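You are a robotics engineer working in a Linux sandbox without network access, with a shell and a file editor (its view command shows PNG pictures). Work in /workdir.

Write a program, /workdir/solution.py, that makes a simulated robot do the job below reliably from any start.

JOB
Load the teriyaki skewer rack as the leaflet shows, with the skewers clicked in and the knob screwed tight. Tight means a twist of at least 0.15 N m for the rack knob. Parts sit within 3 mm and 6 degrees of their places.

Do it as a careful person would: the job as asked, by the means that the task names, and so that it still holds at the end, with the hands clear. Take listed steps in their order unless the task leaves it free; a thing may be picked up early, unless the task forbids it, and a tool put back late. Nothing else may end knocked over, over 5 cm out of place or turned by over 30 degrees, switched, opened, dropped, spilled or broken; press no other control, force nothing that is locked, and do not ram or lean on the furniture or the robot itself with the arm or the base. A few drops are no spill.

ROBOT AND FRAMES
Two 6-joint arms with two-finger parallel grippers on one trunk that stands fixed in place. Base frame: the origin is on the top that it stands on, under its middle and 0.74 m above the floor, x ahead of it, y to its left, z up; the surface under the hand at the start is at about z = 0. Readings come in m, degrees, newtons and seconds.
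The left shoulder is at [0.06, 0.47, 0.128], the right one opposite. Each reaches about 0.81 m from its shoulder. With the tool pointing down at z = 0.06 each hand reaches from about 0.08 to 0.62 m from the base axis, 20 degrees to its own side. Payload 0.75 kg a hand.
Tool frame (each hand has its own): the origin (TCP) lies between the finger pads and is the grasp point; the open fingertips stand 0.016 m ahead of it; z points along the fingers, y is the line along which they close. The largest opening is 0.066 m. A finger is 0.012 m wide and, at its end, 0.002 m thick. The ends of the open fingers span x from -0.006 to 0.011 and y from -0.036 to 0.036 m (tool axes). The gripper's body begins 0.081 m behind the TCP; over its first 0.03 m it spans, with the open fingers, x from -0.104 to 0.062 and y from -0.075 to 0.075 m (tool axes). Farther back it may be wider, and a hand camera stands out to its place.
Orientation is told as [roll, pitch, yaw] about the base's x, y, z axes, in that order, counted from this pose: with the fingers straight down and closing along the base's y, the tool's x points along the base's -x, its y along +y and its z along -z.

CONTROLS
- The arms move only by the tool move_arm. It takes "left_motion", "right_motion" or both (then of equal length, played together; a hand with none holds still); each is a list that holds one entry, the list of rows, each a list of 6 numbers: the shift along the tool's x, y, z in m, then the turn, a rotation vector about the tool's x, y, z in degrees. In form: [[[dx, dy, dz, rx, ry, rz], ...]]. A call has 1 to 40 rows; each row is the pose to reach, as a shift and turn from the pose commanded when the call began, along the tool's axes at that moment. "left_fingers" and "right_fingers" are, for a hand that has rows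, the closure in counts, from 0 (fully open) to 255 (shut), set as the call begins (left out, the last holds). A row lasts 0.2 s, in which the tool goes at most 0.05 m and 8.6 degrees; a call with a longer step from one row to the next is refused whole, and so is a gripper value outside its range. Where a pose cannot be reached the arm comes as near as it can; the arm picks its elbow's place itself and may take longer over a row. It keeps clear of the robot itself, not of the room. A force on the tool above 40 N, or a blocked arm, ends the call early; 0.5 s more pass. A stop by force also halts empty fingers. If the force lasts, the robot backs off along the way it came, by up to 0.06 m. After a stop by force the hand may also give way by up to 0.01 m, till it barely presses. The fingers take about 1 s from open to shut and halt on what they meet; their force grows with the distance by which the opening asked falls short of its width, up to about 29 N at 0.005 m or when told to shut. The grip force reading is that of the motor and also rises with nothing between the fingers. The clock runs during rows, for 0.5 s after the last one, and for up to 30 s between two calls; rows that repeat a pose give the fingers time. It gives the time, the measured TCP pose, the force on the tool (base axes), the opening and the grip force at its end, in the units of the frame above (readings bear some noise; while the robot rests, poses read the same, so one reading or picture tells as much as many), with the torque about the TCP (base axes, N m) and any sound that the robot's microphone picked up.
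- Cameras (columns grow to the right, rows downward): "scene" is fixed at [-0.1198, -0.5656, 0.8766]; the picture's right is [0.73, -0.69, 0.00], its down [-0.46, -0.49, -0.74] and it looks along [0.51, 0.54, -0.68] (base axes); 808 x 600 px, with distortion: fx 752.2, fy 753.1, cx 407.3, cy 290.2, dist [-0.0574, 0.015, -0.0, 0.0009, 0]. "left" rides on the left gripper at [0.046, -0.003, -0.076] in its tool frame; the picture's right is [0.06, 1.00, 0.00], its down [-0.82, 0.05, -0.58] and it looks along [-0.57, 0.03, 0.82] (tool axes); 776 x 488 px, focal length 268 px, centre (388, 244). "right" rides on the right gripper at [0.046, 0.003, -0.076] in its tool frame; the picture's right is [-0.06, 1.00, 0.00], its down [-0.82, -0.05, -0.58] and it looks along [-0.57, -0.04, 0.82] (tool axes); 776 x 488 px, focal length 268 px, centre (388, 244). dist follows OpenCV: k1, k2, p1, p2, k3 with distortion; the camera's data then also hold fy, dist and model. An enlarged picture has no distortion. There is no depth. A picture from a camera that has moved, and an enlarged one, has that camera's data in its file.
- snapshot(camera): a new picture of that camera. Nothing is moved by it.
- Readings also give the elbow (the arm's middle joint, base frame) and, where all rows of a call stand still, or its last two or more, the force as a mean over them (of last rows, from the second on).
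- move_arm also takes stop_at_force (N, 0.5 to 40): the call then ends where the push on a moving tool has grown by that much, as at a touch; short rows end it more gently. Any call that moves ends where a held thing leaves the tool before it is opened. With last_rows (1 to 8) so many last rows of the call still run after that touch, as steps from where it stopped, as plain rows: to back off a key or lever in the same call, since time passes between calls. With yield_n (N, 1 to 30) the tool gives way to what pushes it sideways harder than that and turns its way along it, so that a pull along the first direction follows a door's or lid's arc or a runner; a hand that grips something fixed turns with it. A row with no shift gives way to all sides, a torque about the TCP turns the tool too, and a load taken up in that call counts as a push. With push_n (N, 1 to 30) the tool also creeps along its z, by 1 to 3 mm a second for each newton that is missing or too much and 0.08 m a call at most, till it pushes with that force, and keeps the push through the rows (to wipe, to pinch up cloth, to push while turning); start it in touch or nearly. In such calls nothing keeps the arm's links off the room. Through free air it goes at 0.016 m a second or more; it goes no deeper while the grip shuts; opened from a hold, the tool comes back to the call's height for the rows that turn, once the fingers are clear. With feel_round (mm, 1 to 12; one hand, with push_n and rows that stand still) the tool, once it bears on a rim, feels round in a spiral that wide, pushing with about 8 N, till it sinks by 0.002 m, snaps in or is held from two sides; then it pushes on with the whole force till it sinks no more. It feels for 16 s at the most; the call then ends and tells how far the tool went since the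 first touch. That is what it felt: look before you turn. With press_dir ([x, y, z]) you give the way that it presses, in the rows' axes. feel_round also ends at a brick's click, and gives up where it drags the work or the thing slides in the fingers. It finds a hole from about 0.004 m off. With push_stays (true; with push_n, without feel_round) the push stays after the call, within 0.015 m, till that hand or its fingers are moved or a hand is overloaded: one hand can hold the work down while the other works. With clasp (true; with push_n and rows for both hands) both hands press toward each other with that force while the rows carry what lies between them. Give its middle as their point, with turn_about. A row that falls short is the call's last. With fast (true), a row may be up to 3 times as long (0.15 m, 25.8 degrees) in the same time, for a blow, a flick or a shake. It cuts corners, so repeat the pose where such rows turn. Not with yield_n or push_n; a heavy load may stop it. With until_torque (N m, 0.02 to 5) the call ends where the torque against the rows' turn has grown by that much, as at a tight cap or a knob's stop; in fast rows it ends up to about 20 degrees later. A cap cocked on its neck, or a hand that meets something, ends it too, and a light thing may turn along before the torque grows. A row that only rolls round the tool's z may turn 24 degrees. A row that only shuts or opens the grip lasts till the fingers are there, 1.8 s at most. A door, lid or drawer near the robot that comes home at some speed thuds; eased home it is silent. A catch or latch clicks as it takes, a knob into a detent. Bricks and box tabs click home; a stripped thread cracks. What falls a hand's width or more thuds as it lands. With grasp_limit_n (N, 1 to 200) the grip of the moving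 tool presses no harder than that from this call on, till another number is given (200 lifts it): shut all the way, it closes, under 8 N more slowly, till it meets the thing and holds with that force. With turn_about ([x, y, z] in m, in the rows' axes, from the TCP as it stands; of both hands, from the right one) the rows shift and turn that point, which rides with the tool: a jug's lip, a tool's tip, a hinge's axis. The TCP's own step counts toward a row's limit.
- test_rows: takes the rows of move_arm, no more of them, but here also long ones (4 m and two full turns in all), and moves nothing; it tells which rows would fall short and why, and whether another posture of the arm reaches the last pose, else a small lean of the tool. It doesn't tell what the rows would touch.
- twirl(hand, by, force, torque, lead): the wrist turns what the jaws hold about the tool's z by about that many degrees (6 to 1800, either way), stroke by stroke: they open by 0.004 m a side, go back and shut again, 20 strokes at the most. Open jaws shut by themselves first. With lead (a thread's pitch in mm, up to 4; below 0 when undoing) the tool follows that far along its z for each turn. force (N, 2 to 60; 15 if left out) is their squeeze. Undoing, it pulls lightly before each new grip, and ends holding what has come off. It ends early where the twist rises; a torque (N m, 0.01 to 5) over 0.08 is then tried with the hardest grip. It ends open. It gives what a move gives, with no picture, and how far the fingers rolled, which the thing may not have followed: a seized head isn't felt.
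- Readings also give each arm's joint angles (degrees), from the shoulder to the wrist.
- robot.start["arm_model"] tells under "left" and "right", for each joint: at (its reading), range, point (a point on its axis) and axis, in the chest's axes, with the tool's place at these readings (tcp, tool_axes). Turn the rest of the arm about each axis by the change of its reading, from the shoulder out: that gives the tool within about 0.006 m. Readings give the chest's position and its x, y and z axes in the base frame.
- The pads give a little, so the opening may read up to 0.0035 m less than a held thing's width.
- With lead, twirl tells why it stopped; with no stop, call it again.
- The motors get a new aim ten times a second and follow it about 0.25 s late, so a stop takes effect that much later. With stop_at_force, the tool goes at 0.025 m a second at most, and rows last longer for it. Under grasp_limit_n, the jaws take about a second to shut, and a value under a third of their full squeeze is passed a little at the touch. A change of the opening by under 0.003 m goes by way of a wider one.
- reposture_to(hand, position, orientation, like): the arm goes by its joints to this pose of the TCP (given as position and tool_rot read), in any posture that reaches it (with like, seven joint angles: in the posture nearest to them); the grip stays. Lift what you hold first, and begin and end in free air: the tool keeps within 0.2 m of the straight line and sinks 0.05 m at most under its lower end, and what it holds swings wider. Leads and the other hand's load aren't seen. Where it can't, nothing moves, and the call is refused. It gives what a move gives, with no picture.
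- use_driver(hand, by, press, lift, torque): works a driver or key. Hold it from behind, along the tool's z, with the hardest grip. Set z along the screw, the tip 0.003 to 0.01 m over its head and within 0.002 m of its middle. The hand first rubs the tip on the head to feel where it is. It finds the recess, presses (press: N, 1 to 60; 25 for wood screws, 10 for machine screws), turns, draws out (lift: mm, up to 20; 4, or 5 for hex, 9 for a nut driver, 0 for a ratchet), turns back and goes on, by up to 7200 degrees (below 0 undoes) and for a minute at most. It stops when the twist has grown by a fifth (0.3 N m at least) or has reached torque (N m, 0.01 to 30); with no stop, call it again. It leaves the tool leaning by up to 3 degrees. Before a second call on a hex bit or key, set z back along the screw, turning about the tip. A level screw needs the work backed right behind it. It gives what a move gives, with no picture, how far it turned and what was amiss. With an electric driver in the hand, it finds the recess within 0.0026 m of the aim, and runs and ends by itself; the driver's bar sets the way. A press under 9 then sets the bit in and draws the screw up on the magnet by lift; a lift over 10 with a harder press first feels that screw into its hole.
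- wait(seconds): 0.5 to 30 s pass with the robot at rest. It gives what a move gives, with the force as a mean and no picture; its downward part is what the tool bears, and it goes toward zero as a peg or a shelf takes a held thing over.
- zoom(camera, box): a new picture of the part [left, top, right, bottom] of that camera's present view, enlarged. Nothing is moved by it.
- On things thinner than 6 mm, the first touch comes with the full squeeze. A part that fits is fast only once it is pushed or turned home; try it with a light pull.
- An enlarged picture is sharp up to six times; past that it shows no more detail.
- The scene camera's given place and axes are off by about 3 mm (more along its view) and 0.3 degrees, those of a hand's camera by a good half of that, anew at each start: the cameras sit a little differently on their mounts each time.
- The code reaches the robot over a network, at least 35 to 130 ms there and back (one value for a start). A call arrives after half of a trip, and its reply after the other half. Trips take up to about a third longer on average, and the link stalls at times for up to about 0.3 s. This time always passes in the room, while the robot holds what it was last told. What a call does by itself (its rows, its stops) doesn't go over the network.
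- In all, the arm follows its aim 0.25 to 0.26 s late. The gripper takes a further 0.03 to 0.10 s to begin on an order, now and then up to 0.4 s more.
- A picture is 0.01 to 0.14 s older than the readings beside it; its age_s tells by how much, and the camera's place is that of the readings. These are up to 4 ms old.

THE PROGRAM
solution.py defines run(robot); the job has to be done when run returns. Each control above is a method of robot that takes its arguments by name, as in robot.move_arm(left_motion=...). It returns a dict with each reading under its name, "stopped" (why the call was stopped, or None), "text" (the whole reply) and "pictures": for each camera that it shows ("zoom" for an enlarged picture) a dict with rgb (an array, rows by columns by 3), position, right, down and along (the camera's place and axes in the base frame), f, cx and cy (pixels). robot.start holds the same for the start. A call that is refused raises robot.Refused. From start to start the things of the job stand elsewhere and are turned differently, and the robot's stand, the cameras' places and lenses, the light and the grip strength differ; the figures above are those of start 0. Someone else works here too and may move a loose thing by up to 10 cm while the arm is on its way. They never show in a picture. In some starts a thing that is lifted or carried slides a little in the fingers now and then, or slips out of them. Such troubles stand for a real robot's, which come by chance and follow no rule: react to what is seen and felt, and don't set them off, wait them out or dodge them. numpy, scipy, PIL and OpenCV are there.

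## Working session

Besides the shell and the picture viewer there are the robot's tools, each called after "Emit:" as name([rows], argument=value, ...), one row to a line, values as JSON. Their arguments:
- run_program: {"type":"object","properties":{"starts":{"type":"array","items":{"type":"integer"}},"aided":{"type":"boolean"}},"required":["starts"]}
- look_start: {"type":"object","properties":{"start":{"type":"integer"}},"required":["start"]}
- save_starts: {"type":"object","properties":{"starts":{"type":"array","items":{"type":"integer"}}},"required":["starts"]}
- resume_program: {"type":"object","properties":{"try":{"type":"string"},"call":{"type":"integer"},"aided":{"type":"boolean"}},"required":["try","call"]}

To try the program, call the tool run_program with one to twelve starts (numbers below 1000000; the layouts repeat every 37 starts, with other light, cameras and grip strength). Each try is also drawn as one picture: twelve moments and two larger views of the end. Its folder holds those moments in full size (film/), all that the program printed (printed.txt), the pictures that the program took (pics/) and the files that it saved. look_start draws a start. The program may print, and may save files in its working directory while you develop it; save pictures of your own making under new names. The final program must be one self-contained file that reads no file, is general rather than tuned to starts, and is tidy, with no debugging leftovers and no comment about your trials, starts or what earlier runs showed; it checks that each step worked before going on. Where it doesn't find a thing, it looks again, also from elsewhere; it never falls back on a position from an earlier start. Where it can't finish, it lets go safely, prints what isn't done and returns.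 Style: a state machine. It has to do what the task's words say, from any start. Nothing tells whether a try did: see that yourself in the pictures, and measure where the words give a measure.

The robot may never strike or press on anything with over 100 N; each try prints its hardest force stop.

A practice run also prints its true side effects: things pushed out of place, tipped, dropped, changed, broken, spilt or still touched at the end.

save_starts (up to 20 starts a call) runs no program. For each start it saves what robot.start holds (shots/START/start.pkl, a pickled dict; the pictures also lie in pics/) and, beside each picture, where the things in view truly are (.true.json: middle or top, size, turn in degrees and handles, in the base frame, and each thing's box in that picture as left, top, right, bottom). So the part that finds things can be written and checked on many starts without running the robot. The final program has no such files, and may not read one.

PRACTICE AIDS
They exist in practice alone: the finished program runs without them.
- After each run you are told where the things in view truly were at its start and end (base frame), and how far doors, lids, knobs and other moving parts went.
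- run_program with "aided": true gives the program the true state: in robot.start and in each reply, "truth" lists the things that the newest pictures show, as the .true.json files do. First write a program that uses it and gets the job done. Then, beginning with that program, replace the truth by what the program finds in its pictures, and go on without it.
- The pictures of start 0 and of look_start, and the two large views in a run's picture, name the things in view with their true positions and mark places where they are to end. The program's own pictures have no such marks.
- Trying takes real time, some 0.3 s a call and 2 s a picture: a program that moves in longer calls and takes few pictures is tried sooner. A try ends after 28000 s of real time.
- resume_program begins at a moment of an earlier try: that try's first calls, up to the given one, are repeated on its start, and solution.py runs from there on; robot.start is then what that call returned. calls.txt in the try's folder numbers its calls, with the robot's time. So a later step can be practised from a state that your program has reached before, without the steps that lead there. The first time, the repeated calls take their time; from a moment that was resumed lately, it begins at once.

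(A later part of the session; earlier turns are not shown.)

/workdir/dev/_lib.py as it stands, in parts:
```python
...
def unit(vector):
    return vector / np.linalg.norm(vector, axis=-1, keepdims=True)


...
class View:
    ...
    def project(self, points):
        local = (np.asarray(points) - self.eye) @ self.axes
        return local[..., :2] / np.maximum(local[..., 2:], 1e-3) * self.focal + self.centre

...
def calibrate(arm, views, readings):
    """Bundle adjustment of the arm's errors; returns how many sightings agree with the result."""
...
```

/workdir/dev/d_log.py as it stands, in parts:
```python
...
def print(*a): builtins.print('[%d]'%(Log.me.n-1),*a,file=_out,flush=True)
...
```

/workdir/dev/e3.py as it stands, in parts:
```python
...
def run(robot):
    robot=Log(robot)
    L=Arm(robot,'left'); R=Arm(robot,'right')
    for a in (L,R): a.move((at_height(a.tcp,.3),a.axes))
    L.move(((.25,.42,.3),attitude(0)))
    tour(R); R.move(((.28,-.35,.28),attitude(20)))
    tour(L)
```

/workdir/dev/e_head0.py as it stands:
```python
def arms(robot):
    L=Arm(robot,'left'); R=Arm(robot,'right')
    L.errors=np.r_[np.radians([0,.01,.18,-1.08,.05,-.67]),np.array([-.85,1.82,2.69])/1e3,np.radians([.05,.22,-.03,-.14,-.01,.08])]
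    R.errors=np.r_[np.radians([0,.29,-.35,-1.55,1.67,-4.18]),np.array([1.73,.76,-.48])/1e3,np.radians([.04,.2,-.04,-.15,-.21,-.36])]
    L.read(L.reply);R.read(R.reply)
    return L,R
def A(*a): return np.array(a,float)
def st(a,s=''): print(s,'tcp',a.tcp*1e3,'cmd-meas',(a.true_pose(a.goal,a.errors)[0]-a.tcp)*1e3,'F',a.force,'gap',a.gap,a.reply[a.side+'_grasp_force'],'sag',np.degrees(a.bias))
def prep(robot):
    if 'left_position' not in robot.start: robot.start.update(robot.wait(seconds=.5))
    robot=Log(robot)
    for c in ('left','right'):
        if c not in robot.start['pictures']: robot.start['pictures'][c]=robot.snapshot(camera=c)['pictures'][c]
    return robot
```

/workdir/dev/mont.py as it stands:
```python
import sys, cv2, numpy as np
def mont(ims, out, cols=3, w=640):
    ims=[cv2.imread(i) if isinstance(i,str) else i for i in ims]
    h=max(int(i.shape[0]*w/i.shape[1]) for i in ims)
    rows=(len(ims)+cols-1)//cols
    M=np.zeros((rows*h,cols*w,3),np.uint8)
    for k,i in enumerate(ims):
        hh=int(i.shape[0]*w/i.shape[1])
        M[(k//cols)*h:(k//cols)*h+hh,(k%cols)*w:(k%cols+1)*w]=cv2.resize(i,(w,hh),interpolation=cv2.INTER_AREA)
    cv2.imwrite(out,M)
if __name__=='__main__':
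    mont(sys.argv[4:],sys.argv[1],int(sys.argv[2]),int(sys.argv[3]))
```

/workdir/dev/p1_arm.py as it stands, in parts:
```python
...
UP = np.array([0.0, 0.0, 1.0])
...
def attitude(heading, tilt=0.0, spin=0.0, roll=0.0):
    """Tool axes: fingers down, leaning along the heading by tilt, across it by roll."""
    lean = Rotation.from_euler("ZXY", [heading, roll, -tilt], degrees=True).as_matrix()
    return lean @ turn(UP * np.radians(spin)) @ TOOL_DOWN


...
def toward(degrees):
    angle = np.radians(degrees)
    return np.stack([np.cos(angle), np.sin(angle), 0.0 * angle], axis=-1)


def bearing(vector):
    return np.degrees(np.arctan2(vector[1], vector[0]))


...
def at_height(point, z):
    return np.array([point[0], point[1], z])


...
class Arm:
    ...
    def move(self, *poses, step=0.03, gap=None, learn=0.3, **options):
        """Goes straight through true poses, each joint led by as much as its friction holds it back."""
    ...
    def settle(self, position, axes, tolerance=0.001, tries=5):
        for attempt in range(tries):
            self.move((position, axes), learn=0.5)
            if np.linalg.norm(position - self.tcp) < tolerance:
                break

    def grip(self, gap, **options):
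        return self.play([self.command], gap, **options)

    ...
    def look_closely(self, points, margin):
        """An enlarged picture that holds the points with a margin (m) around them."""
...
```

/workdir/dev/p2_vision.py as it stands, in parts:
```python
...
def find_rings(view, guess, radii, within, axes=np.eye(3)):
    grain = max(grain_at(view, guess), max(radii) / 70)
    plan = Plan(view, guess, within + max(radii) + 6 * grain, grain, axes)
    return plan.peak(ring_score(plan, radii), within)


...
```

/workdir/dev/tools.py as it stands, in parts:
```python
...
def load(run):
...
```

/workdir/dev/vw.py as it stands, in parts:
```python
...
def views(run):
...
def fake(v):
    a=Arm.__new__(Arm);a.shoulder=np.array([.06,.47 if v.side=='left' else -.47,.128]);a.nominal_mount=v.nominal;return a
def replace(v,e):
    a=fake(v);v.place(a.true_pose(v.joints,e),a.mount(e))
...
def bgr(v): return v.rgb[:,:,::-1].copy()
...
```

Emit:
run_program(starts=[2,3,41,42,43,44,45,47,48])

```text
start 2: the program ran to its end; ended at 67 s after 46 calls; force stops 0; side effects: none; picture: runs/016_start2/film.png
truly, at the start (base frame, m): skewer rack middle [0.36, 0.144, 0.094], turned -92.0 degrees; chicken chunk middle [0.249, 0.475, 0.02], turned 92.0 degrees; chicken chunk middle [0.252, 0.403, 0.02], turned 139.0 degrees; chicken chunk middle [0.255, 0.331, 0.02], turned -174.0 degrees; mushroom cap middle [0.239, -0.02, 0.021], turned 119.0 degrees; mushroom cap middle [0.236, -0.092, 0.021], turned 166.0 degrees; mushroom cap middle [0.233, -0.163, 0.021], turned -147.0 degrees; chicken chunk middle [0.321, 0.478, 0.02], turned 154.0 degrees; chicken chunk middle [0.324, 0.406, 0.02], turned -159.0 degrees; chicken chunk middle [0.327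, 0.334, 0.02], turned -112.0 degrees; pineapple chunk middle [0.309, -0.023, 0.018], turned -179.0 degrees; pineapple chunk middle [0.307, -0.096, 0.018], turned -132.0 degrees; pineapple chunk middle [0.305, -0.168, 0.018], turned -85.0 degrees; broccoli crown middle [0.383, -0.025, 0.029], turned -148.0 degrees; broccoli crown middle [0.38, -0.097, 0.029], turned -101.0 degrees; broccoli crown middle [0.377, -0.169, 0.029], turned -54.0 degrees
truly, at the end (base frame, m): skewer rack middle [0.36, 0.144, 0.094], turned -92.0 degrees; chicken chunk middle [0.249, 0.475, 0.02], turned 92.0 degrees; chicken chunk middle [0.252, 0.403, 0.02], turned 139.0 degrees; chicken chunk middle [0.255, 0.331, 0.02], turned -174.0 degrees; mushroom cap middle [0.239, -0.02, 0.021], turned 119.0 degrees; mushroom cap middle [0.236, -0.092, 0.021], turned 166.0 degrees; mushroom cap middle [0.233, -0.163, 0.021], turned -147.0 degrees; chicken chunk middle [0.321, 0.478, 0.02], turned 154.0 degrees; chicken chunk middle [0.324, 0.406, 0.02], turned -159.0 degrees; chicken chunk middle [0.327, 0.334, 0.02], turned -112.0 degrees; pineapple chunk middle [0.309, -0.023, 0.018], turned -179.0 degrees; pineapple chunk middle [0.307, -0.096, 0.018], turned -132.0 degrees; pineapple chunk middle [0.305, -0.168, 0.018], turned -85.0 degrees; broccoli crown middle [0.383, -0.025, 0.029], turned -148.0 degrees; broccoli crown middle [0.38, -0.097, 0.029], turned -101.0 degrees; broccoli crown middle [0.377, -0.169, 0.029], turned -54.0 degrees

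start 3: the program ran to its end; ended at 65 s after 46 calls; force stops 0; side effects: none; picture: runs/016_start3/film.png
truly, at the start (base frame, m): skewer rack middle [0.391, 0.146, 0.094], turned -88.0 degrees; chicken chunk middle [0.198, 0.447, 0.02], turned 109.0 degrees; chicken chunk middle [0.221, 0.378, 0.02], turned 156.0 degrees; chicken chunk middle [0.244, 0.31, 0.02], turned -157.0 degrees; mushroom cap middle [0.274, -0.012, 0.021], turned 116.0 degrees; mushroom cap middle [0.268, -0.084, 0.021], turned 163.0 degrees; mushroom cap middle [0.261, -0.155, 0.021], turned -150.0 degrees; chicken chunk middle [0.266, 0.47, 0.02], turned 171.0 degrees; chicken chunk middle [0.289, 0.401, 0.02], turned -142.0 degrees; chicken chunk middle [0.312, 0.333, 0.02], turned -95.0 degrees; pineapple chunk middle [0.344, -0.018, 0.018], turned 178.0 degrees; pineapple chunk middle [0.338, -0.091, 0.018], turned -135.0 degrees; pineapple chunk middle [0.333, -0.163, 0.018], turned -88.0 degrees; broccoli crown middle [0.418, -0.024, 0.029], turned -151.0 degrees; broccoli crown middle [0.411, -0.096, 0.029], turned -104.0 degrees; broccoli crown middle [0.404, -0.168, 0.029], turned -57.0 degrees
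truly, at the end (base frame, m): skewer rack middle [0.391, 0.146, 0.094], turned -88.0 degrees; chicken chunk middle [0.198, 0.447, 0.02], turned 109.0 degrees; chicken chunk middle [0.221, 0.378, 0.02], turned 156.0 degrees; chicken chunk middle [0.244, 0.31, 0.02], turned -157.0 degrees; mushroom cap middle [0.274, -0.012, 0.021], turned 116.0 degrees; mushroom cap middle [0.268, -0.084, 0.021], turned 163.0 degrees; mushroom cap middle [0.261, -0.155, 0.021], turned -150.0 degrees; chicken chunk middle [0.266, 0.47, 0.02], turned 171.0 degrees; chicken chunk middle [0.289, 0.401, 0.02], turned -142.0 degrees; chicken chunk middle [0.312, 0.333, 0.02], turned -95.0 degrees; pineapple chunk middle [0.344, -0.018, 0.018], turned 178.0 degrees; pineapple chunk middle [0.338, -0.091, 0.018], turned -135.0 degrees; pineapple chunk middle [0.333, -0.163, 0.018], turned -88.0 degrees; broccoli crown middle [0.418, -0.024, 0.029], turned -151.0 degrees; broccoli crown middle [0.411, -0.096, 0.029], turned -104.0 degrees; broccoli crown middle [0.404, -0.168, 0.029], turned -57.0 degrees

start 41: the program ran to its end; ended at 67 s after 46 calls; force stops 0; side effects: none; picture: runs/016_start41/film.png
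truly, at the start (base frame, m): skewer rack middle [0.361, 0.145, 0.094], turned -90.0 degrees; chicken chunk middle [0.198, 0.468, 0.02], turned 93.0 degrees; chicken chunk middle [0.201, 0.396, 0.02], turned 140.0 degrees; chicken chunk middle [0.205, 0.324, 0.02], turned -173.0 degrees; mushroom cap middle [0.313, -0.016, 0.021], turned 117.0 degrees; mushroom cap middle [0.307, -0.087, 0.021], turned 164.0 degrees; mushroom cap middle [0.302, -0.159, 0.021], turned -149.0 degrees; chicken chunk middle [0.269, 0.472, 0.02], turned 155.0 degrees; chicken chunk middle [0.273, 0.4, 0.02], turned -158.0 degrees; chicken chunk middle [0.277, 0.328, 0.02], turned -111.0 degrees; pineapple chunk middle [0.383, -0.021, 0.018], turned 179.0 degrees; pineapple chunk middle [0.378, -0.094, 0.018], turned -134.0 degrees; pineapple chunk middle [0.374, -0.167, 0.018], turned -87.0 degrees; broccoli crown middle [0.457, -0.026, 0.029], turned -150.0 degrees; broccoli crown middle [0.451, -0.098, 0.029], turned -103.0 degrees; broccoli crown middle [0.445, -0.17, 0.029], turned -56.0 degrees
truly, at the end (base frame, m): skewer rack middle [0.391, 0.15, 0.094], turned -91.0 degrees; chicken chunk middle [0.198, 0.468, 0.02], turned 93.0 degrees; chicken chunk middle [0.201, 0.396, 0.02], turned 140.0 degrees; chicken chunk middle [0.205, 0.324, 0.02], turned -173.0 degrees; mushroom cap middle [0.313, -0.016, 0.021], turned 117.0 degrees; mushroom cap middle [0.307, -0.087, 0.021], turned 164.0 degrees; mushroom cap middle [0.302, -0.159, 0.021], turned -149.0 degrees; chicken chunk middle [0.277, 0.328, 0.02], turned -111.0 degrees; pineapple chunk middle [0.383, -0.021, 0.018], turned 179.0 degrees; pineapple chunk middle [0.378, -0.094, 0.018], turned -134.0 degrees; pineapple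 chunk middle [0.374, -0.167, 0.018], turned -87.0 degrees; broccoli crown middle [0.451, -0.098, 0.029], turned -103.0 degrees; broccoli crown middle [0.445, -0.17, 0.029], turned -56.0 degrees; skewer brace middle [0.414, 0.452, 0.007], turned -30.0 degrees; steel skewer middle [0.411, 0.367, 0.09], turned -90.0 degrees; steel skewer middle [0.411, 0.325, 0.09], turned -90.0 degrees

start 42: the program ran to its end; ended at 65 s after 46 calls; force stops 0; side effects: none; picture: runs/016_start42/film.png
truly, at the start (base frame, m): skewer rack middle [0.371, 0.135, 0.094], turned -93.0 degrees; chicken chunk middle [0.223, 0.486, 0.02], turned 90.0 degrees; chicken chunk middle [0.223, 0.414, 0.02], turned 137.0 degrees; chicken chunk middle [0.224, 0.342, 0.02], turned -176.0 degrees; mushroom cap middle [0.275, -0.035, 0.021], turned 123.0 degrees; mushroom cap middle [0.277, -0.107, 0.021], turned 170.0 degrees; mushroom cap middle [0.28, -0.179, 0.021], turned -143.0 degrees; chicken chunk middle [0.295, 0.486, 0.02], turned 152.0 degrees; chicken chunk middle [0.295, 0.414, 0.02], turned -161.0 degrees; chicken chunk middle [0.296, 0.342, 0.02], turned -114.0 degrees; pineapple chunk middle [0.345, -0.033, 0.018], turned -175.0 degrees; pineapple chunk middle [0.348, -0.106, 0.018], turned -128.0 degrees; pineapple chunk middle [0.352, -0.178, 0.018], turned -81.0 degrees; broccoli crown middle [0.419, -0.03, 0.029], turned -144.0 degrees; broccoli crown middle [0.421, -0.102, 0.029], turned -97.0 degrees; broccoli crown middle [0.423, -0.174, 0.029], turned -50.0 degrees
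truly, at the end (base frame, m): skewer rack middle [0.371, 0.135, 0.094], turned -93.0 degrees; chicken chunk middle [0.223, 0.486, 0.02], turned 90.0 degrees; chicken chunk middle [0.223, 0.414, 0.02], turned 137.0 degrees; chicken chunk middle [0.224, 0.342, 0.02], turned -176.0 degrees; mushroom cap middle [0.275, -0.035, 0.021], turned 123.0 degrees; mushroom cap middle [0.277, -0.107, 0.021], turned 170.0 degrees; mushroom cap middle [0.28, -0.179, 0.021], turned -143.0 degrees; chicken chunk middle [0.295, 0.486, 0.02], turned 152.0 degrees; chicken chunk middle [0.295, 0.414, 0.02], turned -161.0 degrees; pineapple chunk middle [0.345, -0.033, 0.018], turned -175.0 degrees; pineapple chunk middle [0.348, -0.106, 0.018], turned -128.0 degrees; pineapple chunk middle [0.352, -0.178, 0.018], turned -81.0 degrees; broccoli crown middle [0.419, -0.03, 0.029], turned -144.0 degrees; broccoli crown middle [0.421, -0.102, 0.029], turned -97.0 degrees; broccoli crown middle [0.423, -0.174, 0.029], turned -50.0 degrees; skewer brace middle [0.446, 0.465, 0.007], turned -31.0 degrees

start 43: the program ran to its end; ended at 68 s after 46 calls; force stops 0; side effects: none; picture: runs/016_start43/film.png
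truly, at the start (base frame, m): skewer rack middle [0.368, 0.14, 0.094], turned -88.0 degrees; chicken chunk middle [0.233, 0.503, 0.02], turned 89.0 degrees; chicken chunk middle [0.232, 0.431, 0.02], turned 136.0 degrees; chicken chunk middle [0.231, 0.359, 0.02], turned -177.0 degrees; mushroom cap middle [0.257, -0.023, 0.021], turned 118.0 degrees; mushroom cap middle [0.253, -0.095, 0.021], turned 165.0 degrees; mushroom cap middle [0.249, -0.167, 0.021], turned -148.0 degrees; chicken chunk middle [0.305, 0.502, 0.02], turned 151.0 degrees; chicken chunk middle [0.304, 0.43, 0.02], turned -162.0 degrees; chicken chunk middle [0.303, 0.358, 0.02], turned -115.0 degrees; pineapple chunk middle [0.327, -0.028, 0.018], turned 180.0 degrees; pineapple chunk middle [0.324, -0.101, 0.018], turned -133.0 degrees; pineapple chunk middle [0.321, -0.173, 0.018], turned -86.0 degrees; broccoli crown middle [0.401, -0.032, 0.029], turned -149.0 degrees; broccoli crown middle [0.397, -0.104, 0.029], turned -102.0 degrees; broccoli crown middle [0.392, -0.176, 0.029], turned -55.0 degrees
truly, at the end (base frame, m): skewer rack middle [0.368, 0.14, 0.094], turned -88.0 degrees; chicken chunk middle [0.233, 0.503, 0.02], turned 89.0 degrees; chicken chunk middle [0.232, 0.431, 0.02], turned 136.0 degrees; chicken chunk middle [0.231, 0.359, 0.02], turned -177.0 degrees; mushroom cap middle [0.257, -0.023, 0.021], turned 118.0 degrees; mushroom cap middle [0.253, -0.095, 0.021], turned 165.0 degrees; mushroom cap middle [0.249, -0.167, 0.021], turned -148.0 degrees; chicken chunk middle [0.305, 0.502, 0.02], turned 151.0 degrees; chicken chunk middle [0.304, 0.43, 0.02], turned -162.0 degrees; chicken chunk middle [0.303, 0.358, 0.02], turned -115.0 degrees; pineapple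 chunk middle [0.327, -0.028, 0.018], turned 180.0 degrees; pineapple chunk middle [0.324, -0.101, 0.018], turned -133.0 degrees; pineapple chunk middle [0.321, -0.173, 0.018], turned -86.0 degrees; broccoli crown middle [0.401, -0.032, 0.029], turned -149.0 degrees; broccoli crown middle [0.397, -0.104, 0.029], turned -102.0 degrees; broccoli crown middle [0.392, -0.176, 0.029], turned -55.0 degrees

start 44: the program ran to its end; ended at 64 s after 46 calls; force stops 0; side effects: none; picture: runs/016_start44/film.png
truly, at the start (base frame, m): skewer rack middle [0.361, 0.145, 0.094], turned -90.0 degrees; chicken chunk middle [0.186, 0.451, 0.02], turned 92.0 degrees; chicken chunk middle [0.189, 0.379, 0.02], turned 139.0 degrees; chicken chunk middle [0.191, 0.307, 0.02], turned -174.0 degrees; mushroom cap middle [0.233, -0.007, 0.021], turned 119.0 degrees; mushroom cap middle [0.231, -0.079, 0.021], turned 166.0 degrees; mushroom cap middle [0.228, -0.151, 0.021], turned -147.0 degrees; chicken chunk middle [0.258, 0.454, 0.02], turned 154.0 degrees; chicken chunk middle [0.261, 0.382, 0.02], turned -159.0 degrees; chicken chunk middle [0.263, 0.31, 0.02], turned -112.0 degrees; pineapple chunk middle [0.304, -0.01, 0.018], turned -179.0 degrees; pineapple chunk middle [0.302, -0.083, 0.018], turned -132.0 degrees; pineapple chunk middle [0.3, -0.155, 0.018], turned -85.0 degrees; broccoli crown middle [0.378, -0.012, 0.029], turned -148.0 degrees; broccoli crown middle [0.375, -0.084, 0.029], turned -101.0 degrees; broccoli crown middle [0.372, -0.156, 0.029], turned -54.0 degrees
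truly, at the end (base frame, m): skewer rack middle [0.361, 0.145, 0.094], turned -90.0 degrees; chicken chunk middle [0.186, 0.451, 0.02], turned 92.0 degrees; chicken chunk middle [0.189, 0.379, 0.02], turned 139.0 degrees; chicken chunk middle [0.191, 0.307, 0.02], turned -174.0 degrees; mushroom cap middle [0.233, -0.007, 0.021], turned 119.0 degrees; mushroom cap middle [0.231, -0.079, 0.021], turned 166.0 degrees; mushroom cap middle [0.228, -0.151, 0.021], turned -147.0 degrees; chicken chunk middle [0.258, 0.454, 0.02], turned 154.0 degrees; chicken chunk middle [0.261, 0.382, 0.02], turned -159.0 degrees; chicken chunk middle [0.263, 0.31, 0.02], turned -112.0 degrees; pineapple chunk middle [0.304, -0.01, 0.018], turned -179.0 degrees; pineapple chunk middle [0.302, -0.083, 0.018], turned -132.0 degrees; pineapple chunk middle [0.3, -0.155, 0.018], turned -85.0 degrees; broccoli crown middle [0.378, -0.012, 0.029], turned -148.0 degrees; broccoli crown middle [0.375, -0.084, 0.029], turned -101.0 degrees; broccoli crown middle [0.372, -0.156, 0.029], turned -54.0 degrees

start 45: the program ran to its end; ended at 63 s after 46 calls; force stops 0; side effects: none; picture: runs/016_start45/film.png
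truly, at the start (base frame, m): skewer rack middle [0.389, 0.14, 0.094], turned -94.0 degrees; chicken chunk middle [0.226, 0.492, 0.02], turned 83.0 degrees; chicken chunk middle [0.217, 0.421, 0.02], turned 130.0 degrees; chicken chunk middle [0.208, 0.349, 0.02], turned 177.0 degrees; mushroom cap middle [0.225, -0.036, 0.021], turned 122.0 degrees; mushroom cap middle [0.227, -0.108, 0.021], turned 169.0 degrees; mushroom cap middle [0.228, -0.18, 0.021], turned -144.0 degrees; chicken chunk middle [0.297, 0.483, 0.02], turned 145.0 degrees; chicken chunk middle [0.288, 0.412, 0.02], turned -168.0 degrees; chicken chunk middle [0.28, 0.34, 0.02], turned -121.0 degrees; pineapple chunk middle [0.296, -0.035, 0.018], turned -176.0 degrees; pineapple chunk middle [0.297, -0.108, 0.018], turned -129.0 degrees; pineapple chunk middle [0.3, -0.181, 0.018], turned -82.0 degrees; broccoli crown middle [0.37, -0.033, 0.029], turned -145.0 degrees; broccoli crown middle [0.37, -0.105, 0.029], turned -98.0 degrees; broccoli crown middle [0.371, -0.178, 0.029], turned -51.0 degrees
truly, at the end (base frame, m): skewer rack middle [0.389, 0.14, 0.094], turned -94.0 degrees; chicken chunk middle [0.226, 0.492, 0.02], turned 83.0 degrees; chicken chunk middle [0.217, 0.421, 0.02], turned 130.0 degrees; chicken chunk middle [0.208, 0.349, 0.02], turned 177.0 degrees; mushroom cap middle [0.225, -0.036, 0.021], turned 122.0 degrees; mushroom cap middle [0.227, -0.108, 0.021], turned 169.0 degrees; mushroom cap middle [0.228, -0.18, 0.021], turned -144.0 degrees; chicken chunk middle [0.297, 0.483, 0.02], turned 145.0 degrees; chicken chunk middle [0.288, 0.412, 0.02], turned -168.0 degrees; chicken chunk middle [0.28, 0.34, 0.02], turned -121.0 degrees; pineapple chunk middle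 [0.296, -0.035, 0.018], turned -176.0 degrees; pineapple chunk middle [0.297, -0.108, 0.018], turned -129.0 degrees; pineapple chunk middle [0.3, -0.181, 0.018], turned -82.0 degrees; broccoli crown middle [0.37, -0.033, 0.029], turned -145.0 degrees; broccoli crown middle [0.37, -0.105, 0.029], turned -98.0 degrees; broccoli crown middle [0.371, -0.178, 0.029], turned -51.0 degrees

start 47: the program ran to its end; ended at 64 s after 46 calls; force stops 0; side effects: none; picture: runs/016_start47/film.png
truly, at the start (base frame, m): skewer rack middle [0.361, 0.145, 0.094], turned -90.0 degrees; chicken chunk middle [0.232, 0.452, 0.02], turned 95.0 degrees; chicken chunk middle [0.238, 0.38, 0.02], turned 142.0 degrees; chicken chunk middle [0.244, 0.309, 0.02], turned -171.0 degrees; mushroom cap middle [0.264, -0.022, 0.021], turned 125.0 degrees; mushroom cap middle [0.269, -0.094, 0.021], turned 172.0 degrees; mushroom cap middle [0.274, -0.165, 0.021], turned -141.0 degrees; chicken chunk middle [0.304, 0.458, 0.02], turned 157.0 degrees; chicken chunk middle [0.31, 0.386, 0.02], turned -156.0 degrees; chicken chunk middle [0.316, 0.315, 0.02], turned -109.0 degrees; pineapple chunk middle [0.334, -0.017, 0.018], turned -173.0 degrees; pineapple chunk middle [0.34, -0.09, 0.018], turned -126.0 degrees; pineapple chunk middle [0.346, -0.162, 0.018], turned -79.0 degrees; broccoli crown middle [0.408, -0.011, 0.029], turned -142.0 degrees; broccoli crown middle [0.413, -0.083, 0.029], turned -95.0 degrees; skewer brace middle [0.48, 0.454, 0.007], turned -20.0 degrees
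truly, at the end (base frame, m): skewer rack middle [0.361, 0.145, 0.094], turned -90.0 degrees; chicken chunk middle [0.232, 0.452, 0.02], turned 95.0 degrees; chicken chunk middle [0.238, 0.38, 0.02], turned 142.0 degrees; chicken chunk middle [0.244, 0.309, 0.02], turned -171.0 degrees; mushroom cap middle [0.264, -0.022, 0.021], turned 125.0 degrees; mushroom cap middle [0.269, -0.094, 0.021], turned 172.0 degrees; mushroom cap middle [0.274, -0.165, 0.021], turned -141.0 degrees; chicken chunk middle [0.304, 0.458, 0.02], turned 157.0 degrees; chicken chunk middle [0.31, 0.386, 0.02], turned -156.0 degrees; chicken chunk middle [0.316, 0.315, 0.02], turned -109.0 degrees; pineapple chunk middle [0.334, -0.017, 0.018], turned -173.0 degrees; pineapple chunk middle [0.34, -0.09, 0.018], turned -126.0 degrees; pineapple chunk middle [0.346, -0.162, 0.018], turned -79.0 degrees; broccoli crown middle [0.408, -0.011, 0.029], turned -142.0 degrees; broccoli crown middle [0.413, -0.083, 0.029], turned -95.0 degrees; broccoli crown middle [0.417, -0.155, 0.029], turned -48.0 degrees

start 48: the program ran to its end; ended at 65 s after 46 calls; force stops 0; side effects: none; picture: runs/016_start48/film.png
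truly, at the start (base frame, m): skewer rack middle [0.361, 0.145, 0.094], turned -90.0 degrees; chicken chunk middle [0.224, 0.477, 0.02], turned 72.0 degrees; chicken chunk middle [0.201, 0.408, 0.02], turned 119.0 degrees; chicken chunk middle [0.179, 0.34, 0.02], turned 166.0 degrees; mushroom cap middle [0.267, -0.025, 0.021], turned 126.0 degrees; mushroom cap middle [0.273, -0.096, 0.021], turned 173.0 degrees; mushroom cap middle [0.279, -0.168, 0.021], turned -140.0 degrees; chicken chunk middle [0.292, 0.454, 0.02], turned 134.0 degrees; chicken chunk middle [0.27, 0.386, 0.02], turned -179.0 degrees; chicken chunk middle [0.247, 0.317, 0.02], turned -132.0 degrees; pineapple chunk middle [0.337, -0.019, 0.018], turned -172.0 degrees; pineapple chunk middle [0.344, -0.092, 0.018], turned -125.0 degrees; pineapple chunk middle [0.351, -0.164, 0.018], turned -78.0 degrees; broccoli crown middle [0.411, -0.012, 0.029], turned -141.0 degrees; broccoli crown middle [0.416, -0.084, 0.029], turned -94.0 degrees; broccoli crown middle [0.422, -0.156, 0.029], turned -47.0 degrees
truly, at the end (base frame, m): skewer rack middle [0.361, 0.145, 0.094], turned -90.0 degrees; chicken chunk middle [0.224, 0.477, 0.02], turned 72.0 degrees; chicken chunk middle [0.201, 0.408, 0.02], turned 119.0 degrees; chicken chunk middle [0.179, 0.34, 0.02], turned 166.0 degrees; mushroom cap middle [0.267, -0.025, 0.021], turned 126.0 degrees; mushroom cap middle [0.273, -0.096, 0.021], turned 173.0 degrees; mushroom cap middle [0.279, -0.168, 0.021], turned -140.0 degrees; chicken chunk middle [0.292, 0.454, 0.02], turned 134.0 degrees; chicken chunk middle [0.27, 0.386, 0.02], turned -179.0 degrees; chicken chunk middle [0.247, 0.317, 0.02], turned -132.0 degrees; pineapple chunk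 middle [0.337, -0.019, 0.018], turned -172.0 degrees; pineapple chunk middle [0.344, -0.092, 0.018], turned -125.0 degrees; pineapple chunk middle [0.351, -0.164, 0.018], turned -78.0 degrees; broccoli crown middle [0.411, -0.012, 0.029], turned -141.0 degrees; broccoli crown middle [0.416, -0.084, 0.029], turned -94.0 degrees; broccoli crown middle [0.422, -0.156, 0.029], turned -47.0 degrees
```

```bash
cd /workdir/dev; cat ../runs/016_*/out.txt | cut -c1-200; cat > t1.py <<'E'
from vw import *
runs=[os.path.basename(r) for r in sorted(glob.glob('../runs/005_*')+glob.glob('../runs/016_*'))]
mont([bgr(views(r)[9+4]) for r in runs],'../pics/m1.png',4,480)
E
python3 t1.py
```

```text
[21] right 881 [-0.    0.16  0.12 -0.59 -2.01 -1.55] [0.97 2.78 0.21] [-0.09 -0.12 -0.06  0.04 -0.02  0.05] 11.061371088027954
[46] left 1796 [-0.    0.09 -0.21  0.01  0.01 -4.65] [-1.75 -1.9   0.61] [-0.03 -0.07  0.   -0.05 -0.08 -0.09] 5.1372785568237305
[21] right 917 [-0.   -0.   -0.09  1.54 -2.15  4.93] [-0.79  0.53 -0.54] [ 0.03  0.13  0.02  0.   -0.23 -0.51] 10.795193433761597
[46] left 1555 [ 0.   -0.09  0.01  1.02 -2.36  1.09] [ 0.1  -0.55  1.29] [ 0.12  0.    0.02 -0.08  0.08 -0.31] 5.140526056289673
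[21] right 951 [ 0.    0.29 -0.39 -2.14  0.09 -2.44] [-2.56  0.73  3.61] [-0.18 -0.17 -0.03  0.01 -0.08 -0.16] 6.700477838516235
[46] left 1453 [-0.   -0.17  0.14 -2.5  -0.3  -2.92] [-1.35  0.1   1.52] [-0.15  0.02 -0.02  0.09  0.08  0.29] 4.49529242515564
[21] right 342 [-0.    0.1  -0.14  0.56 -0.11  3.43] [0.39 0.99 0.03] [ 0.06 -0.02  0.01  0.06 -0.3  -0.76] 4.0864458084106445
[46] left 1100 [ 0.    0.53 -0.02  2.92  0.93 -2.49] [0.3  0.86 0.28] [-0.08 -0.05 -0.03 -0.18  0.37  0.71] 11.323491334915161
[21] right 337 [-0.   -0.23  0.    0.06 -1.21  1.41] [ 2.69 -0.67 -2.65] [-0.08 -0.12  0.02 -0.36 -0.08 -0.17] 2.9347541332244873
[46] left 1115 [-0.    0.18 -0.31 -0.64 -1.88  5.87] [-0.65 -1.29  0.95] [-0.    0.1   0.06 -0.05  0.07 -0.48] 3.8777148723602295
[21] right 241 [ 0.    0.29 -0.29 -0.1   0.56 -3.57] [-1.98 -0.43  1.47] [-0.17 -0.15 -0.02 -0.05  0.02 -0.3 ] 4.6584155559539795
[46] left 1710 [-0.   -0.2   0.11  1.91 -1.39 -0.85] [0.32 0.94 0.26] [ 0.18  0.2  -0.02 -0.03 -0.03 -0.45] 14.042877912521362
[21] right 328 [ 0.    0.33 -0.32 -1.77  0.19 -0.83] [-1.31 -0.01  0.01] [-0.03 -0.05 -0.01  0.06 -0.4   0.2 ] 2.4367785453796387
[46] left 1800 [-0.    0.31 -0.15  3.26  0.14 -1.55] [ 1.28 -0.04 -2.85] [ 0.09 -0.04 -0.01 -0.08  0.14 -0.14] 4.789700746536255
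[21] right 396 [ 0.    0.21 -0.11 -0.29 -0.81  2.67] [-0.74  1.18 -0.72] [-0.02 -0.18 -0.   -0.16 -0.06  0.41] 3.504376173019409
[46] left 2114 [ 0.   -0.22 -0.36 -1.09 -0.89 -1.94] [ 1.19 -0.86 -2.93] [ 0.06 -0.04 -0.    0.06 -0.01  0.72] 13.611509323120117
[21] right 347 [-0.    0.36  0.04  1.37 -0.89  1.54] [-0.92  0.16 -1.62] [ 0.07  0.11  0.01 -0.05 -0.05 -0.18] 3.709986686706543
[46] left 2176 [-0.   -0.17 -0.1  -0.04  0.06  2.74] [-1.14  1.92 -0.02] [-0.18  0.11 -0.01 -0.06  0.11 -0.05] 13.575322151184082
```

View /workdir/pics/m1.png

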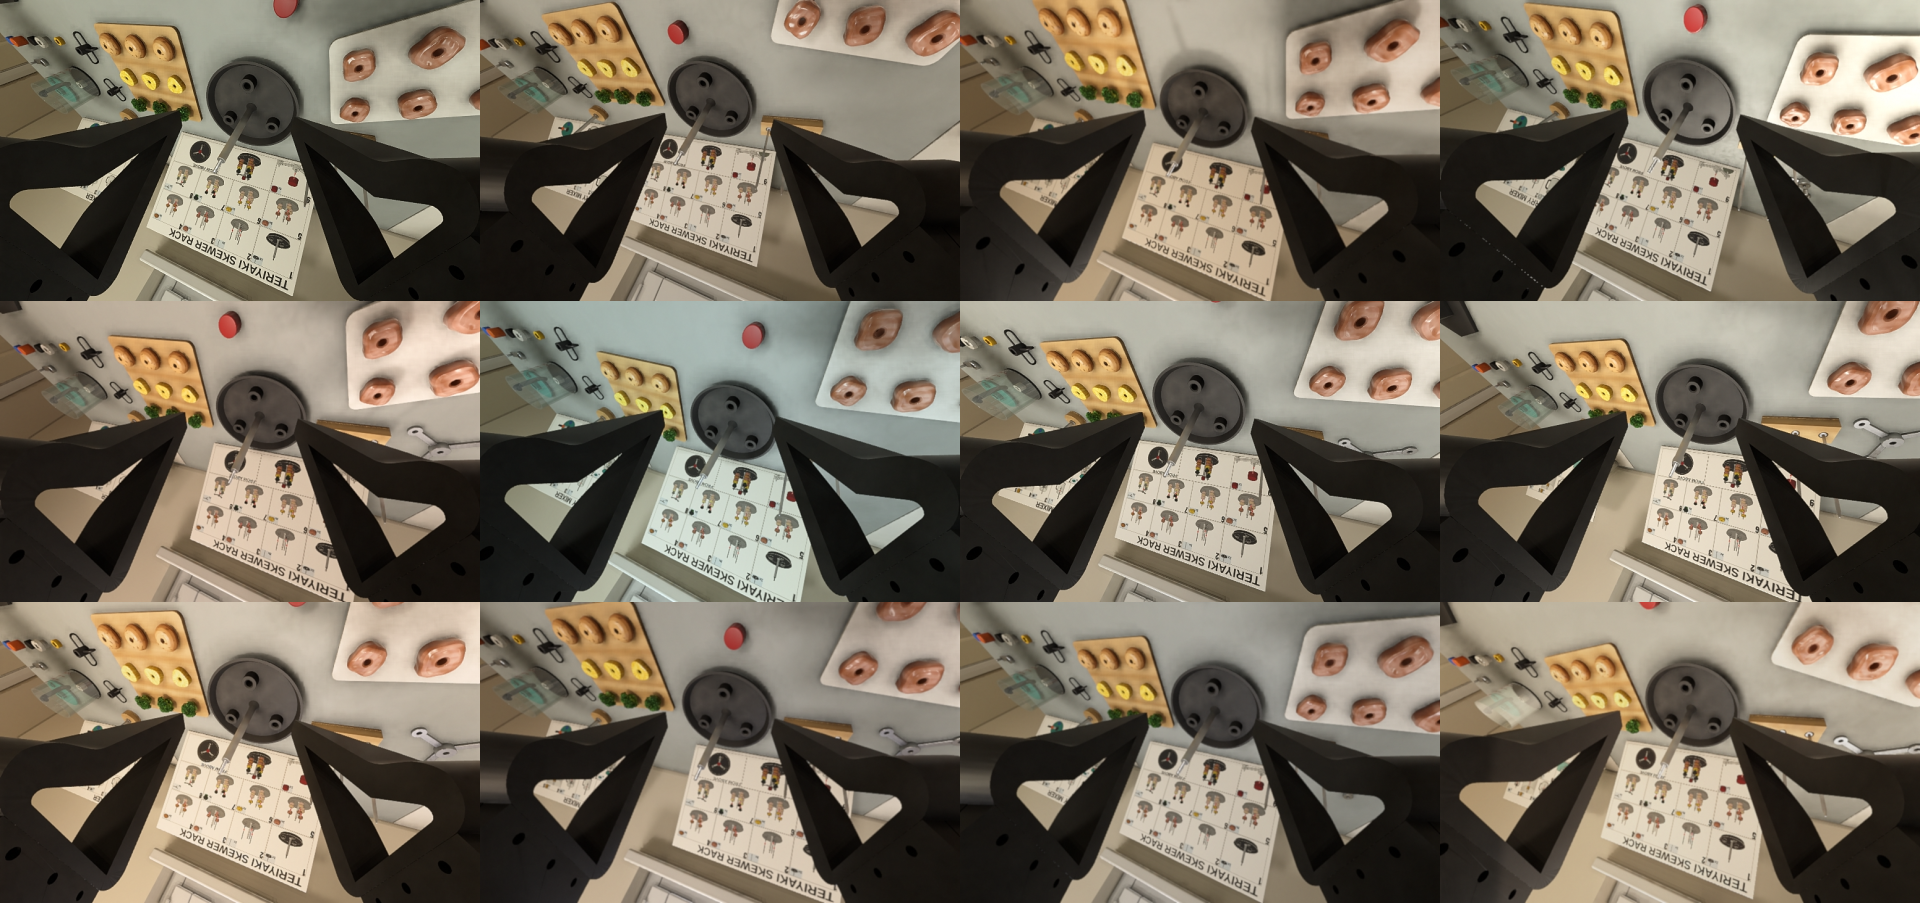

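```bash
cd /workdir/dev; cat >> vw.py <<'E'
import re,json
def tour_views(run):
    V=views(run)[:21];fn=f'/workdir/runs/{run}/err.pkl'
    if not os.path.exists(fn):
        E={}
        for side in('left','right'):
            W=[v for v in V if v.side==side];a=fake(W[0]);a.errors=np.zeros(15);a.read=lambda r:0;a.reply=0
            calibrate(a,W,[v.joints for v in W]);E[side]=a.errors
        pickle.dump(E,open(fn,'wb'))
    E=pickle.load(open(fn,'rb'))
    for v in V: replace(v,E[v.side])
    return V
def truth(run):
    s=int(run.split('start')[1])%37;T={}
    for f in glob.glob(f'/workdir/shots/{s}/pics/*.true.json'):
        d=json.load(open(f))
        for t in (d if isinstance(d,list) else d['things']):
            if 'middle' in t: T[tuple(np.round(t['middle'],3))]=t['name']
    return [(n,np.array(p)) for p,n in T.items()]
TOURS=[os.path.basename(r) for r in sorted(glob.glob('/workdir/runs/005_*')+glob.glob('/workdir/runs/016_*'))]
E
head -c 400 ../shots/0/pics/*scene.true.json; cat > t1.py <<'E'
from vw import *
ims=[]
for r in TOURS:
    V=tour_views(r)
    X,Y=np.meshgrid(np.arange(.62,.08,-.001),np.arange(.62,-.32,-.001),indexing='ij');P=np.dstack([X,Y,0*X+.022])
    S=[]
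    for v in V:
        px=v.project(P).astype(np.float32);m=np.ones((488,776),np.uint8)
        for s in(-1,1): cv2.fillPoly(m,[np.array([(388+s*x,y) for x,y in[(60,165),(390,205),(390,490),(205,490),(60,205)]])],0)
        ok=cv2.remap(m,px,None,cv2.INTER_NEAREST)>0;ok&=unit(v.eye-P)[...,2]>.7
        im=cv2.remap(v.rgb,px,None,cv2.INTER_LINEAR).astype(np.float32)
        if ok.sum()<1000: continue
        im=im/np.median(im[ok],axis=0)*150;im[~ok]=np.nan;S.append(im)
    M=np.nan_to_num(np.nanmedian(S,axis=0)).clip(0,255).astype(np.uint8)[:,:,::-1].copy();ims.append(M)
mont(ims,'../pics/m1.png',3,640)
E
time python3 t1.py 2>&1 | grep -v Warn
```

```text
{"time_s": 0.0, "things": [{"name": "skewer rack", "centre": [0.361, 0.145, 0.094], "size": [0.2, 0.2, 0.188], "yaw": -90.0, "tilt": 0, "foot_top_z": [0.0, 0.188], "box": [260, 247, 386, 380]}, {"name": "chicken chunk", "centre": [0.22, 0.445, 0.02], "size": [0.038, 0.035, 0.024], "yaw": 107.0, "tilt": 0, "foot_top_z": [0.008, 0.032], "box": [138, 267, 164, 290]}, {"name": "chicken chunk", "centre  M=np.nan_to_num(np.nanmedian(S,axis=0)).clip(0,255).astype(np.uint8)[:,:,::-1].copy();ims.append(M)
real	1m47.788s
user	2m4.035s
sys	0m7.037s
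```

View /workdir/pics/m1.png

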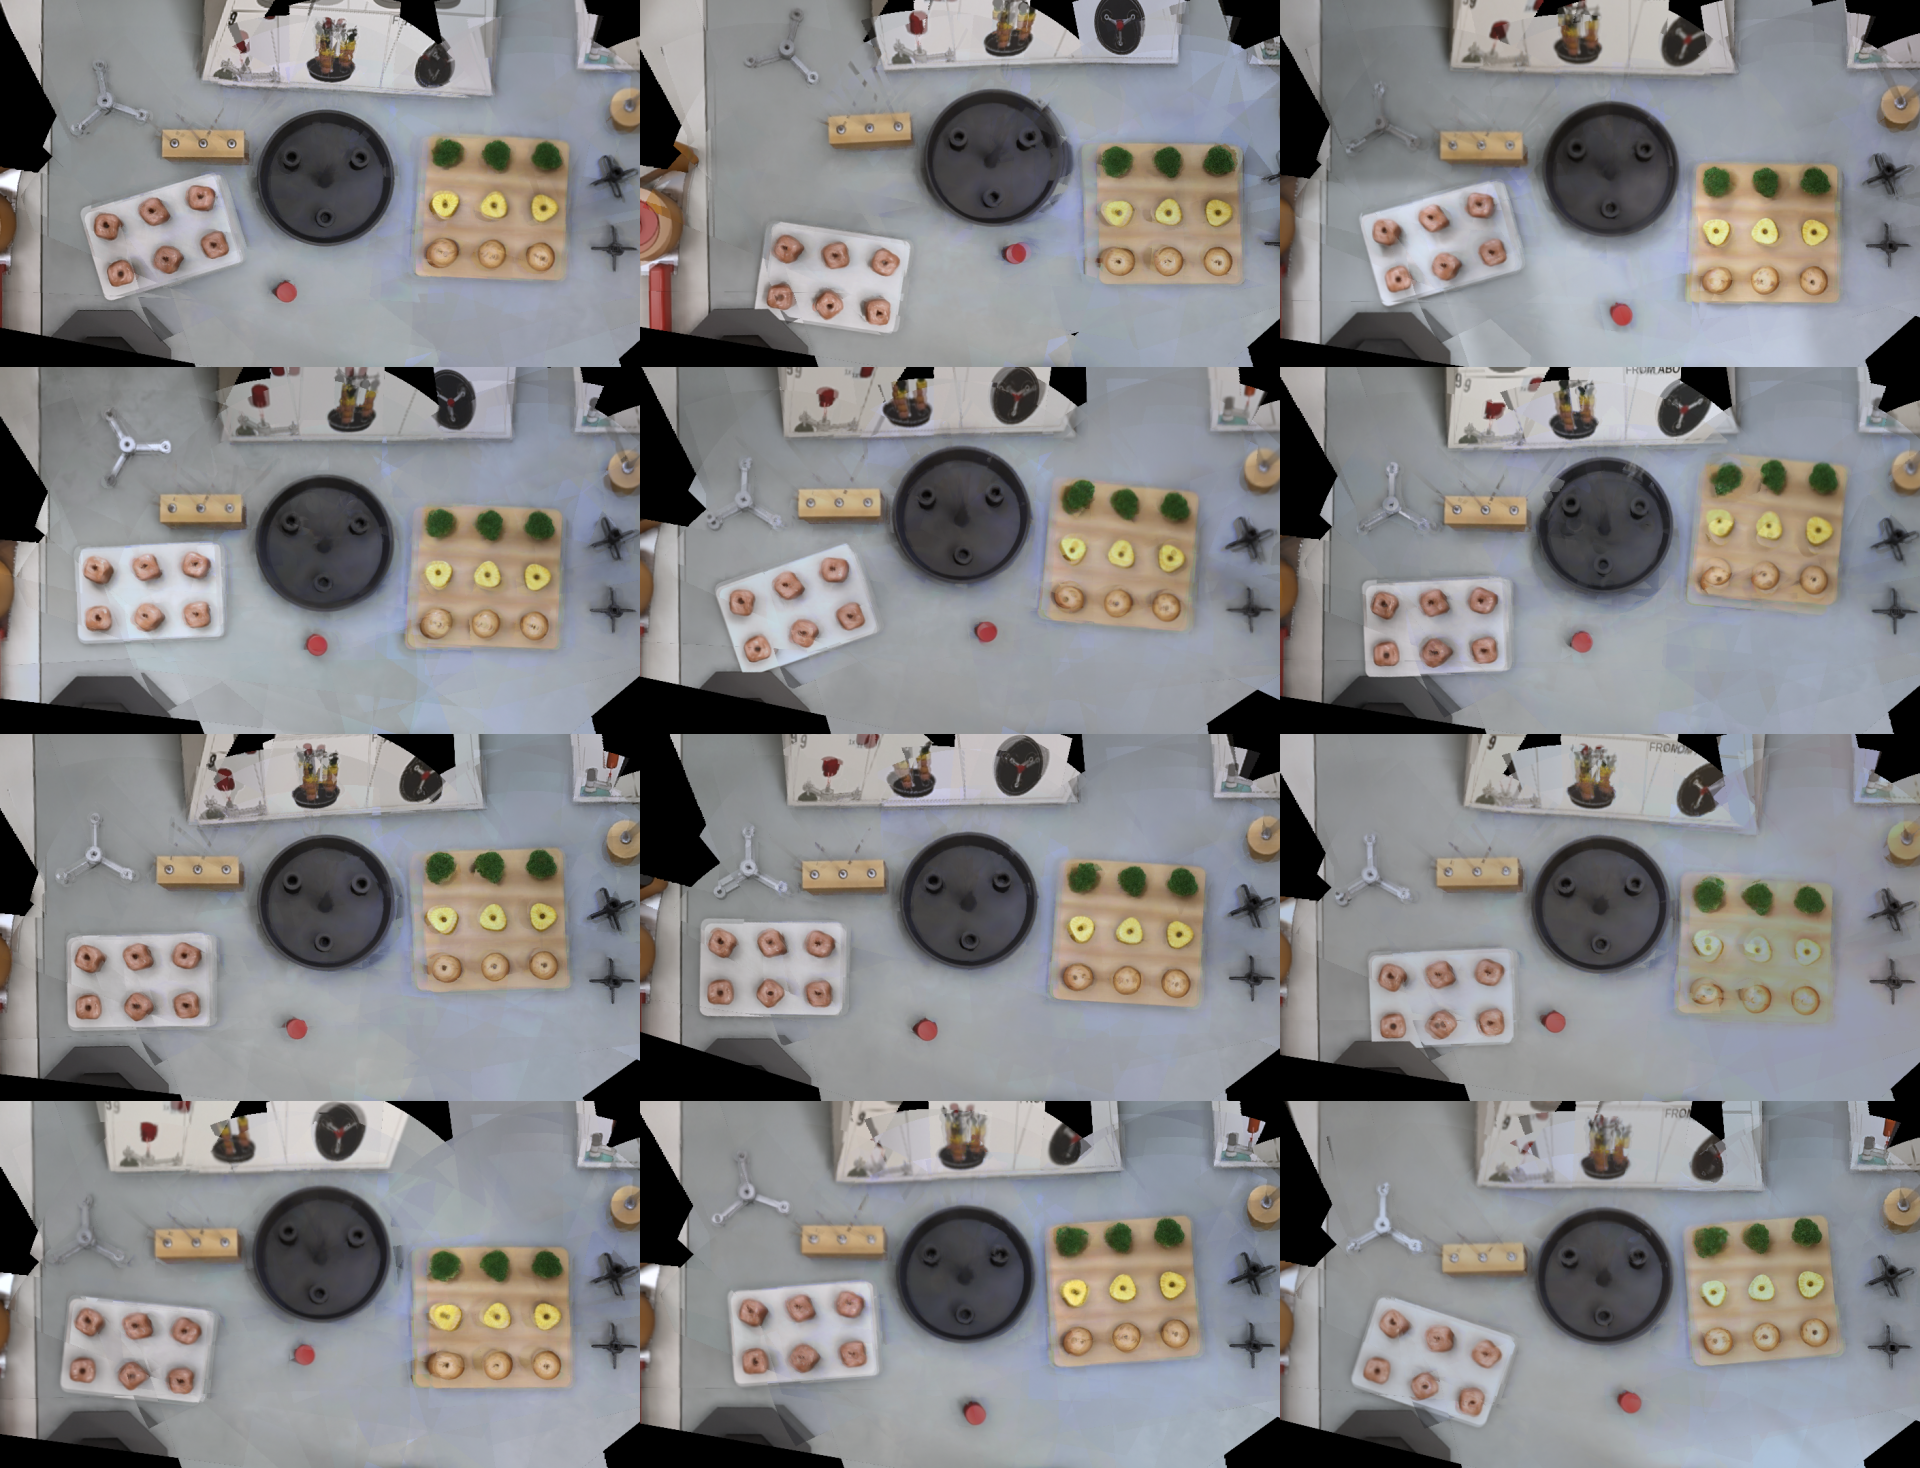

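```bash
cd /workdir/dev; sed -i "s/if 'middle' in t: T\[tuple(np.round(t\['middle'\],3))\]/if 'centre' in t: T[tuple(np.round(t['centre'],3))]/" vw.py; cat > e9.py <<'E'
def sz(robot,box=(235,170,405,380)): robot.zoom(camera='scene',box=list(box))
def food(robot,L,p,so,h,zr,zg):
    hd=bearing(p-L.shoulder);a=attitude(hd,20); gp=A(.003,0,.01);d=toward(hd)
    L.move((at_height(L.tcp,.23),L.axes),(at_height(p-d*.06,.23),a),gap=.066);L.look_closely(p,.04)
    for q in (p-d*.04+UP*.05,p+d*.025+UP*.05):
        L.move((q,a));f,s=find_rings(L.look_closely(p,.03),p,[.0043,.0057],.01); print('bore',f*1e3,s)
    f=p
    L.settle(at_height(f-a@gp,p[2]+.025),a);L.move((at_height(f-a@gp,zg),a),step=.008); st(L);L.look_closely(p,.03)
    L.grip(0,grasp_limit_n=12); st(L); held=(f-L.tcp)@L.axes; L.look_closely(p,.03)
    b=attitude(h,20)
    L.move((at_height(f,.08),a),(at_height(f-d*.06,.23),a),(at_height(so,.23),b),step=.02); st(L)
    g=L.tcp+L.axes@held; v=L.look_closely(g,.03); f,s=find_rings(v,g,[.0043,.0057],.008); print('held',(f-g)*1e3,s)
    off=L.tcp-g
    L.settle(at_height(so+off,.21),b)
    for z in [.198,.19,.18,.165,.15,zr]:
        ok=L.move((at_height(so+off,z),b),learn=0,step=.004); st(L,round(z,3))
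    L.look_closely(L.tcp,.03)
    L.grip(L.gap+.01);st(L);L.move((at_height(L.tcp,.23),b),step=.015);L.look_closely([so,so+UP*.14],.02)
SA,SB,SC=A(.3005,.1431,.0263),A(.3882,.1932,.0263),A(.3874,.0919,.0263)
def run(robot):
    robot=prep(robot); L,R=arms(robot)
    food(robot,L,A(.247,-.0295,.0295),SA,-10,.135,.029)
    food(robot,L,A(.317,-.0335,.0235),SA,-10,.135,.029)
    food(robot,L,A(.391,-.0365,.0455),SA,-10,.135,.04)
    L.move((A(.22,.25,.23),attitude(-50)));sz(robot)
E
cat p1_arm.py p2_vision.py d_log.py e_head0.py e9.py > ../solution.py
```

```text
(no output)
```

Emit:
resume_program(try="011_start0", call=321)

```text
start 0: the program ran to its end; ended at 571 s after 90 calls; force stops 0; side effects: none; picture: runs/017_start0/film.png
truly, at the start (base frame, m): skewer rack middle [0.361, 0.145, 0.094], turned -90.0 degrees; chicken chunk middle [0.22, 0.445, 0.02], turned 107.0 degrees; chicken chunk middle [0.241, 0.376, 0.02], turned 154.0 degrees; chicken chunk middle [0.262, 0.307, 0.02], turned -159.0 degrees; mushroom cap middle [0.25, -0.027, 0.021], turned 118.0 degrees; mushroom cap middle [0.247, -0.099, 0.021], turned 165.0 degrees; mushroom cap middle [0.243, -0.171, 0.021], turned -148.0 degrees; chicken chunk middle [0.289, 0.466, 0.02], turned 169.0 degrees; chicken chunk middle [0.31, 0.397, 0.02], turned -144.0 degrees; chicken chunk middle [0.331, 0.328, 0.02], turned -97.0 degrees; pineapple chunk middle [0.32, -0.031, 0.018], turned -180.0 degrees; pineapple chunk middle [0.317, -0.104, 0.018], turned -133.0 degrees; pineapple chunk middle [0.315, -0.176, 0.018], turned -86.0 degrees; broccoli crown middle [0.394, -0.034, 0.029], turned -149.0 degrees; broccoli crown middle [0.39, -0.106, 0.029], turned -102.0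 degrees; broccoli crown middle [0.387, -0.178, 0.029], turned -55.0 degrees
truly, at the end (base frame, m): skewer rack middle [0.361, 0.146, 0.094], turned -90.0 degrees; chicken chunk middle [0.39, 0.095, 0.042], turned 60.0 degrees; chicken chunk middle [0.303, 0.145, 0.042], turned 171.0 degrees; chicken chunk middle [0.391, 0.196, 0.042], turned 141.0 degrees; mushroom cap middle [0.303, 0.144, 0.065], turned -179.0 degrees; mushroom cap middle [0.247, -0.099, 0.021], turned 165.0 degrees; mushroom cap middle [0.243, -0.171, 0.021], turned -148.0 degrees; chicken chunk middle [0.289, 0.466, 0.02], turned 169.0 degrees; chicken chunk middle [0.31, 0.397, 0.02], turned -144.0 degrees; chicken chunk middle [0.331, 0.328, 0.02], turned -97.0 degrees; pineapple chunk middle [0.302, 0.144, 0.084], turned -125.0 degrees; pineapple chunk middle [0.317, -0.104, 0.018], turned -133.0 degrees; pineapple chunk middle [0.315, -0.176, 0.018], turned -86.0 degrees; broccoli crown middle [0.303, 0.147, 0.111], turned -103.0 degrees; broccoli crown middle [0.39, -0.106, 0.029], turned -102.0 degrees; broccoli crown middle [0.387, -0.178, 0.029], turned -55.0 degrees
```

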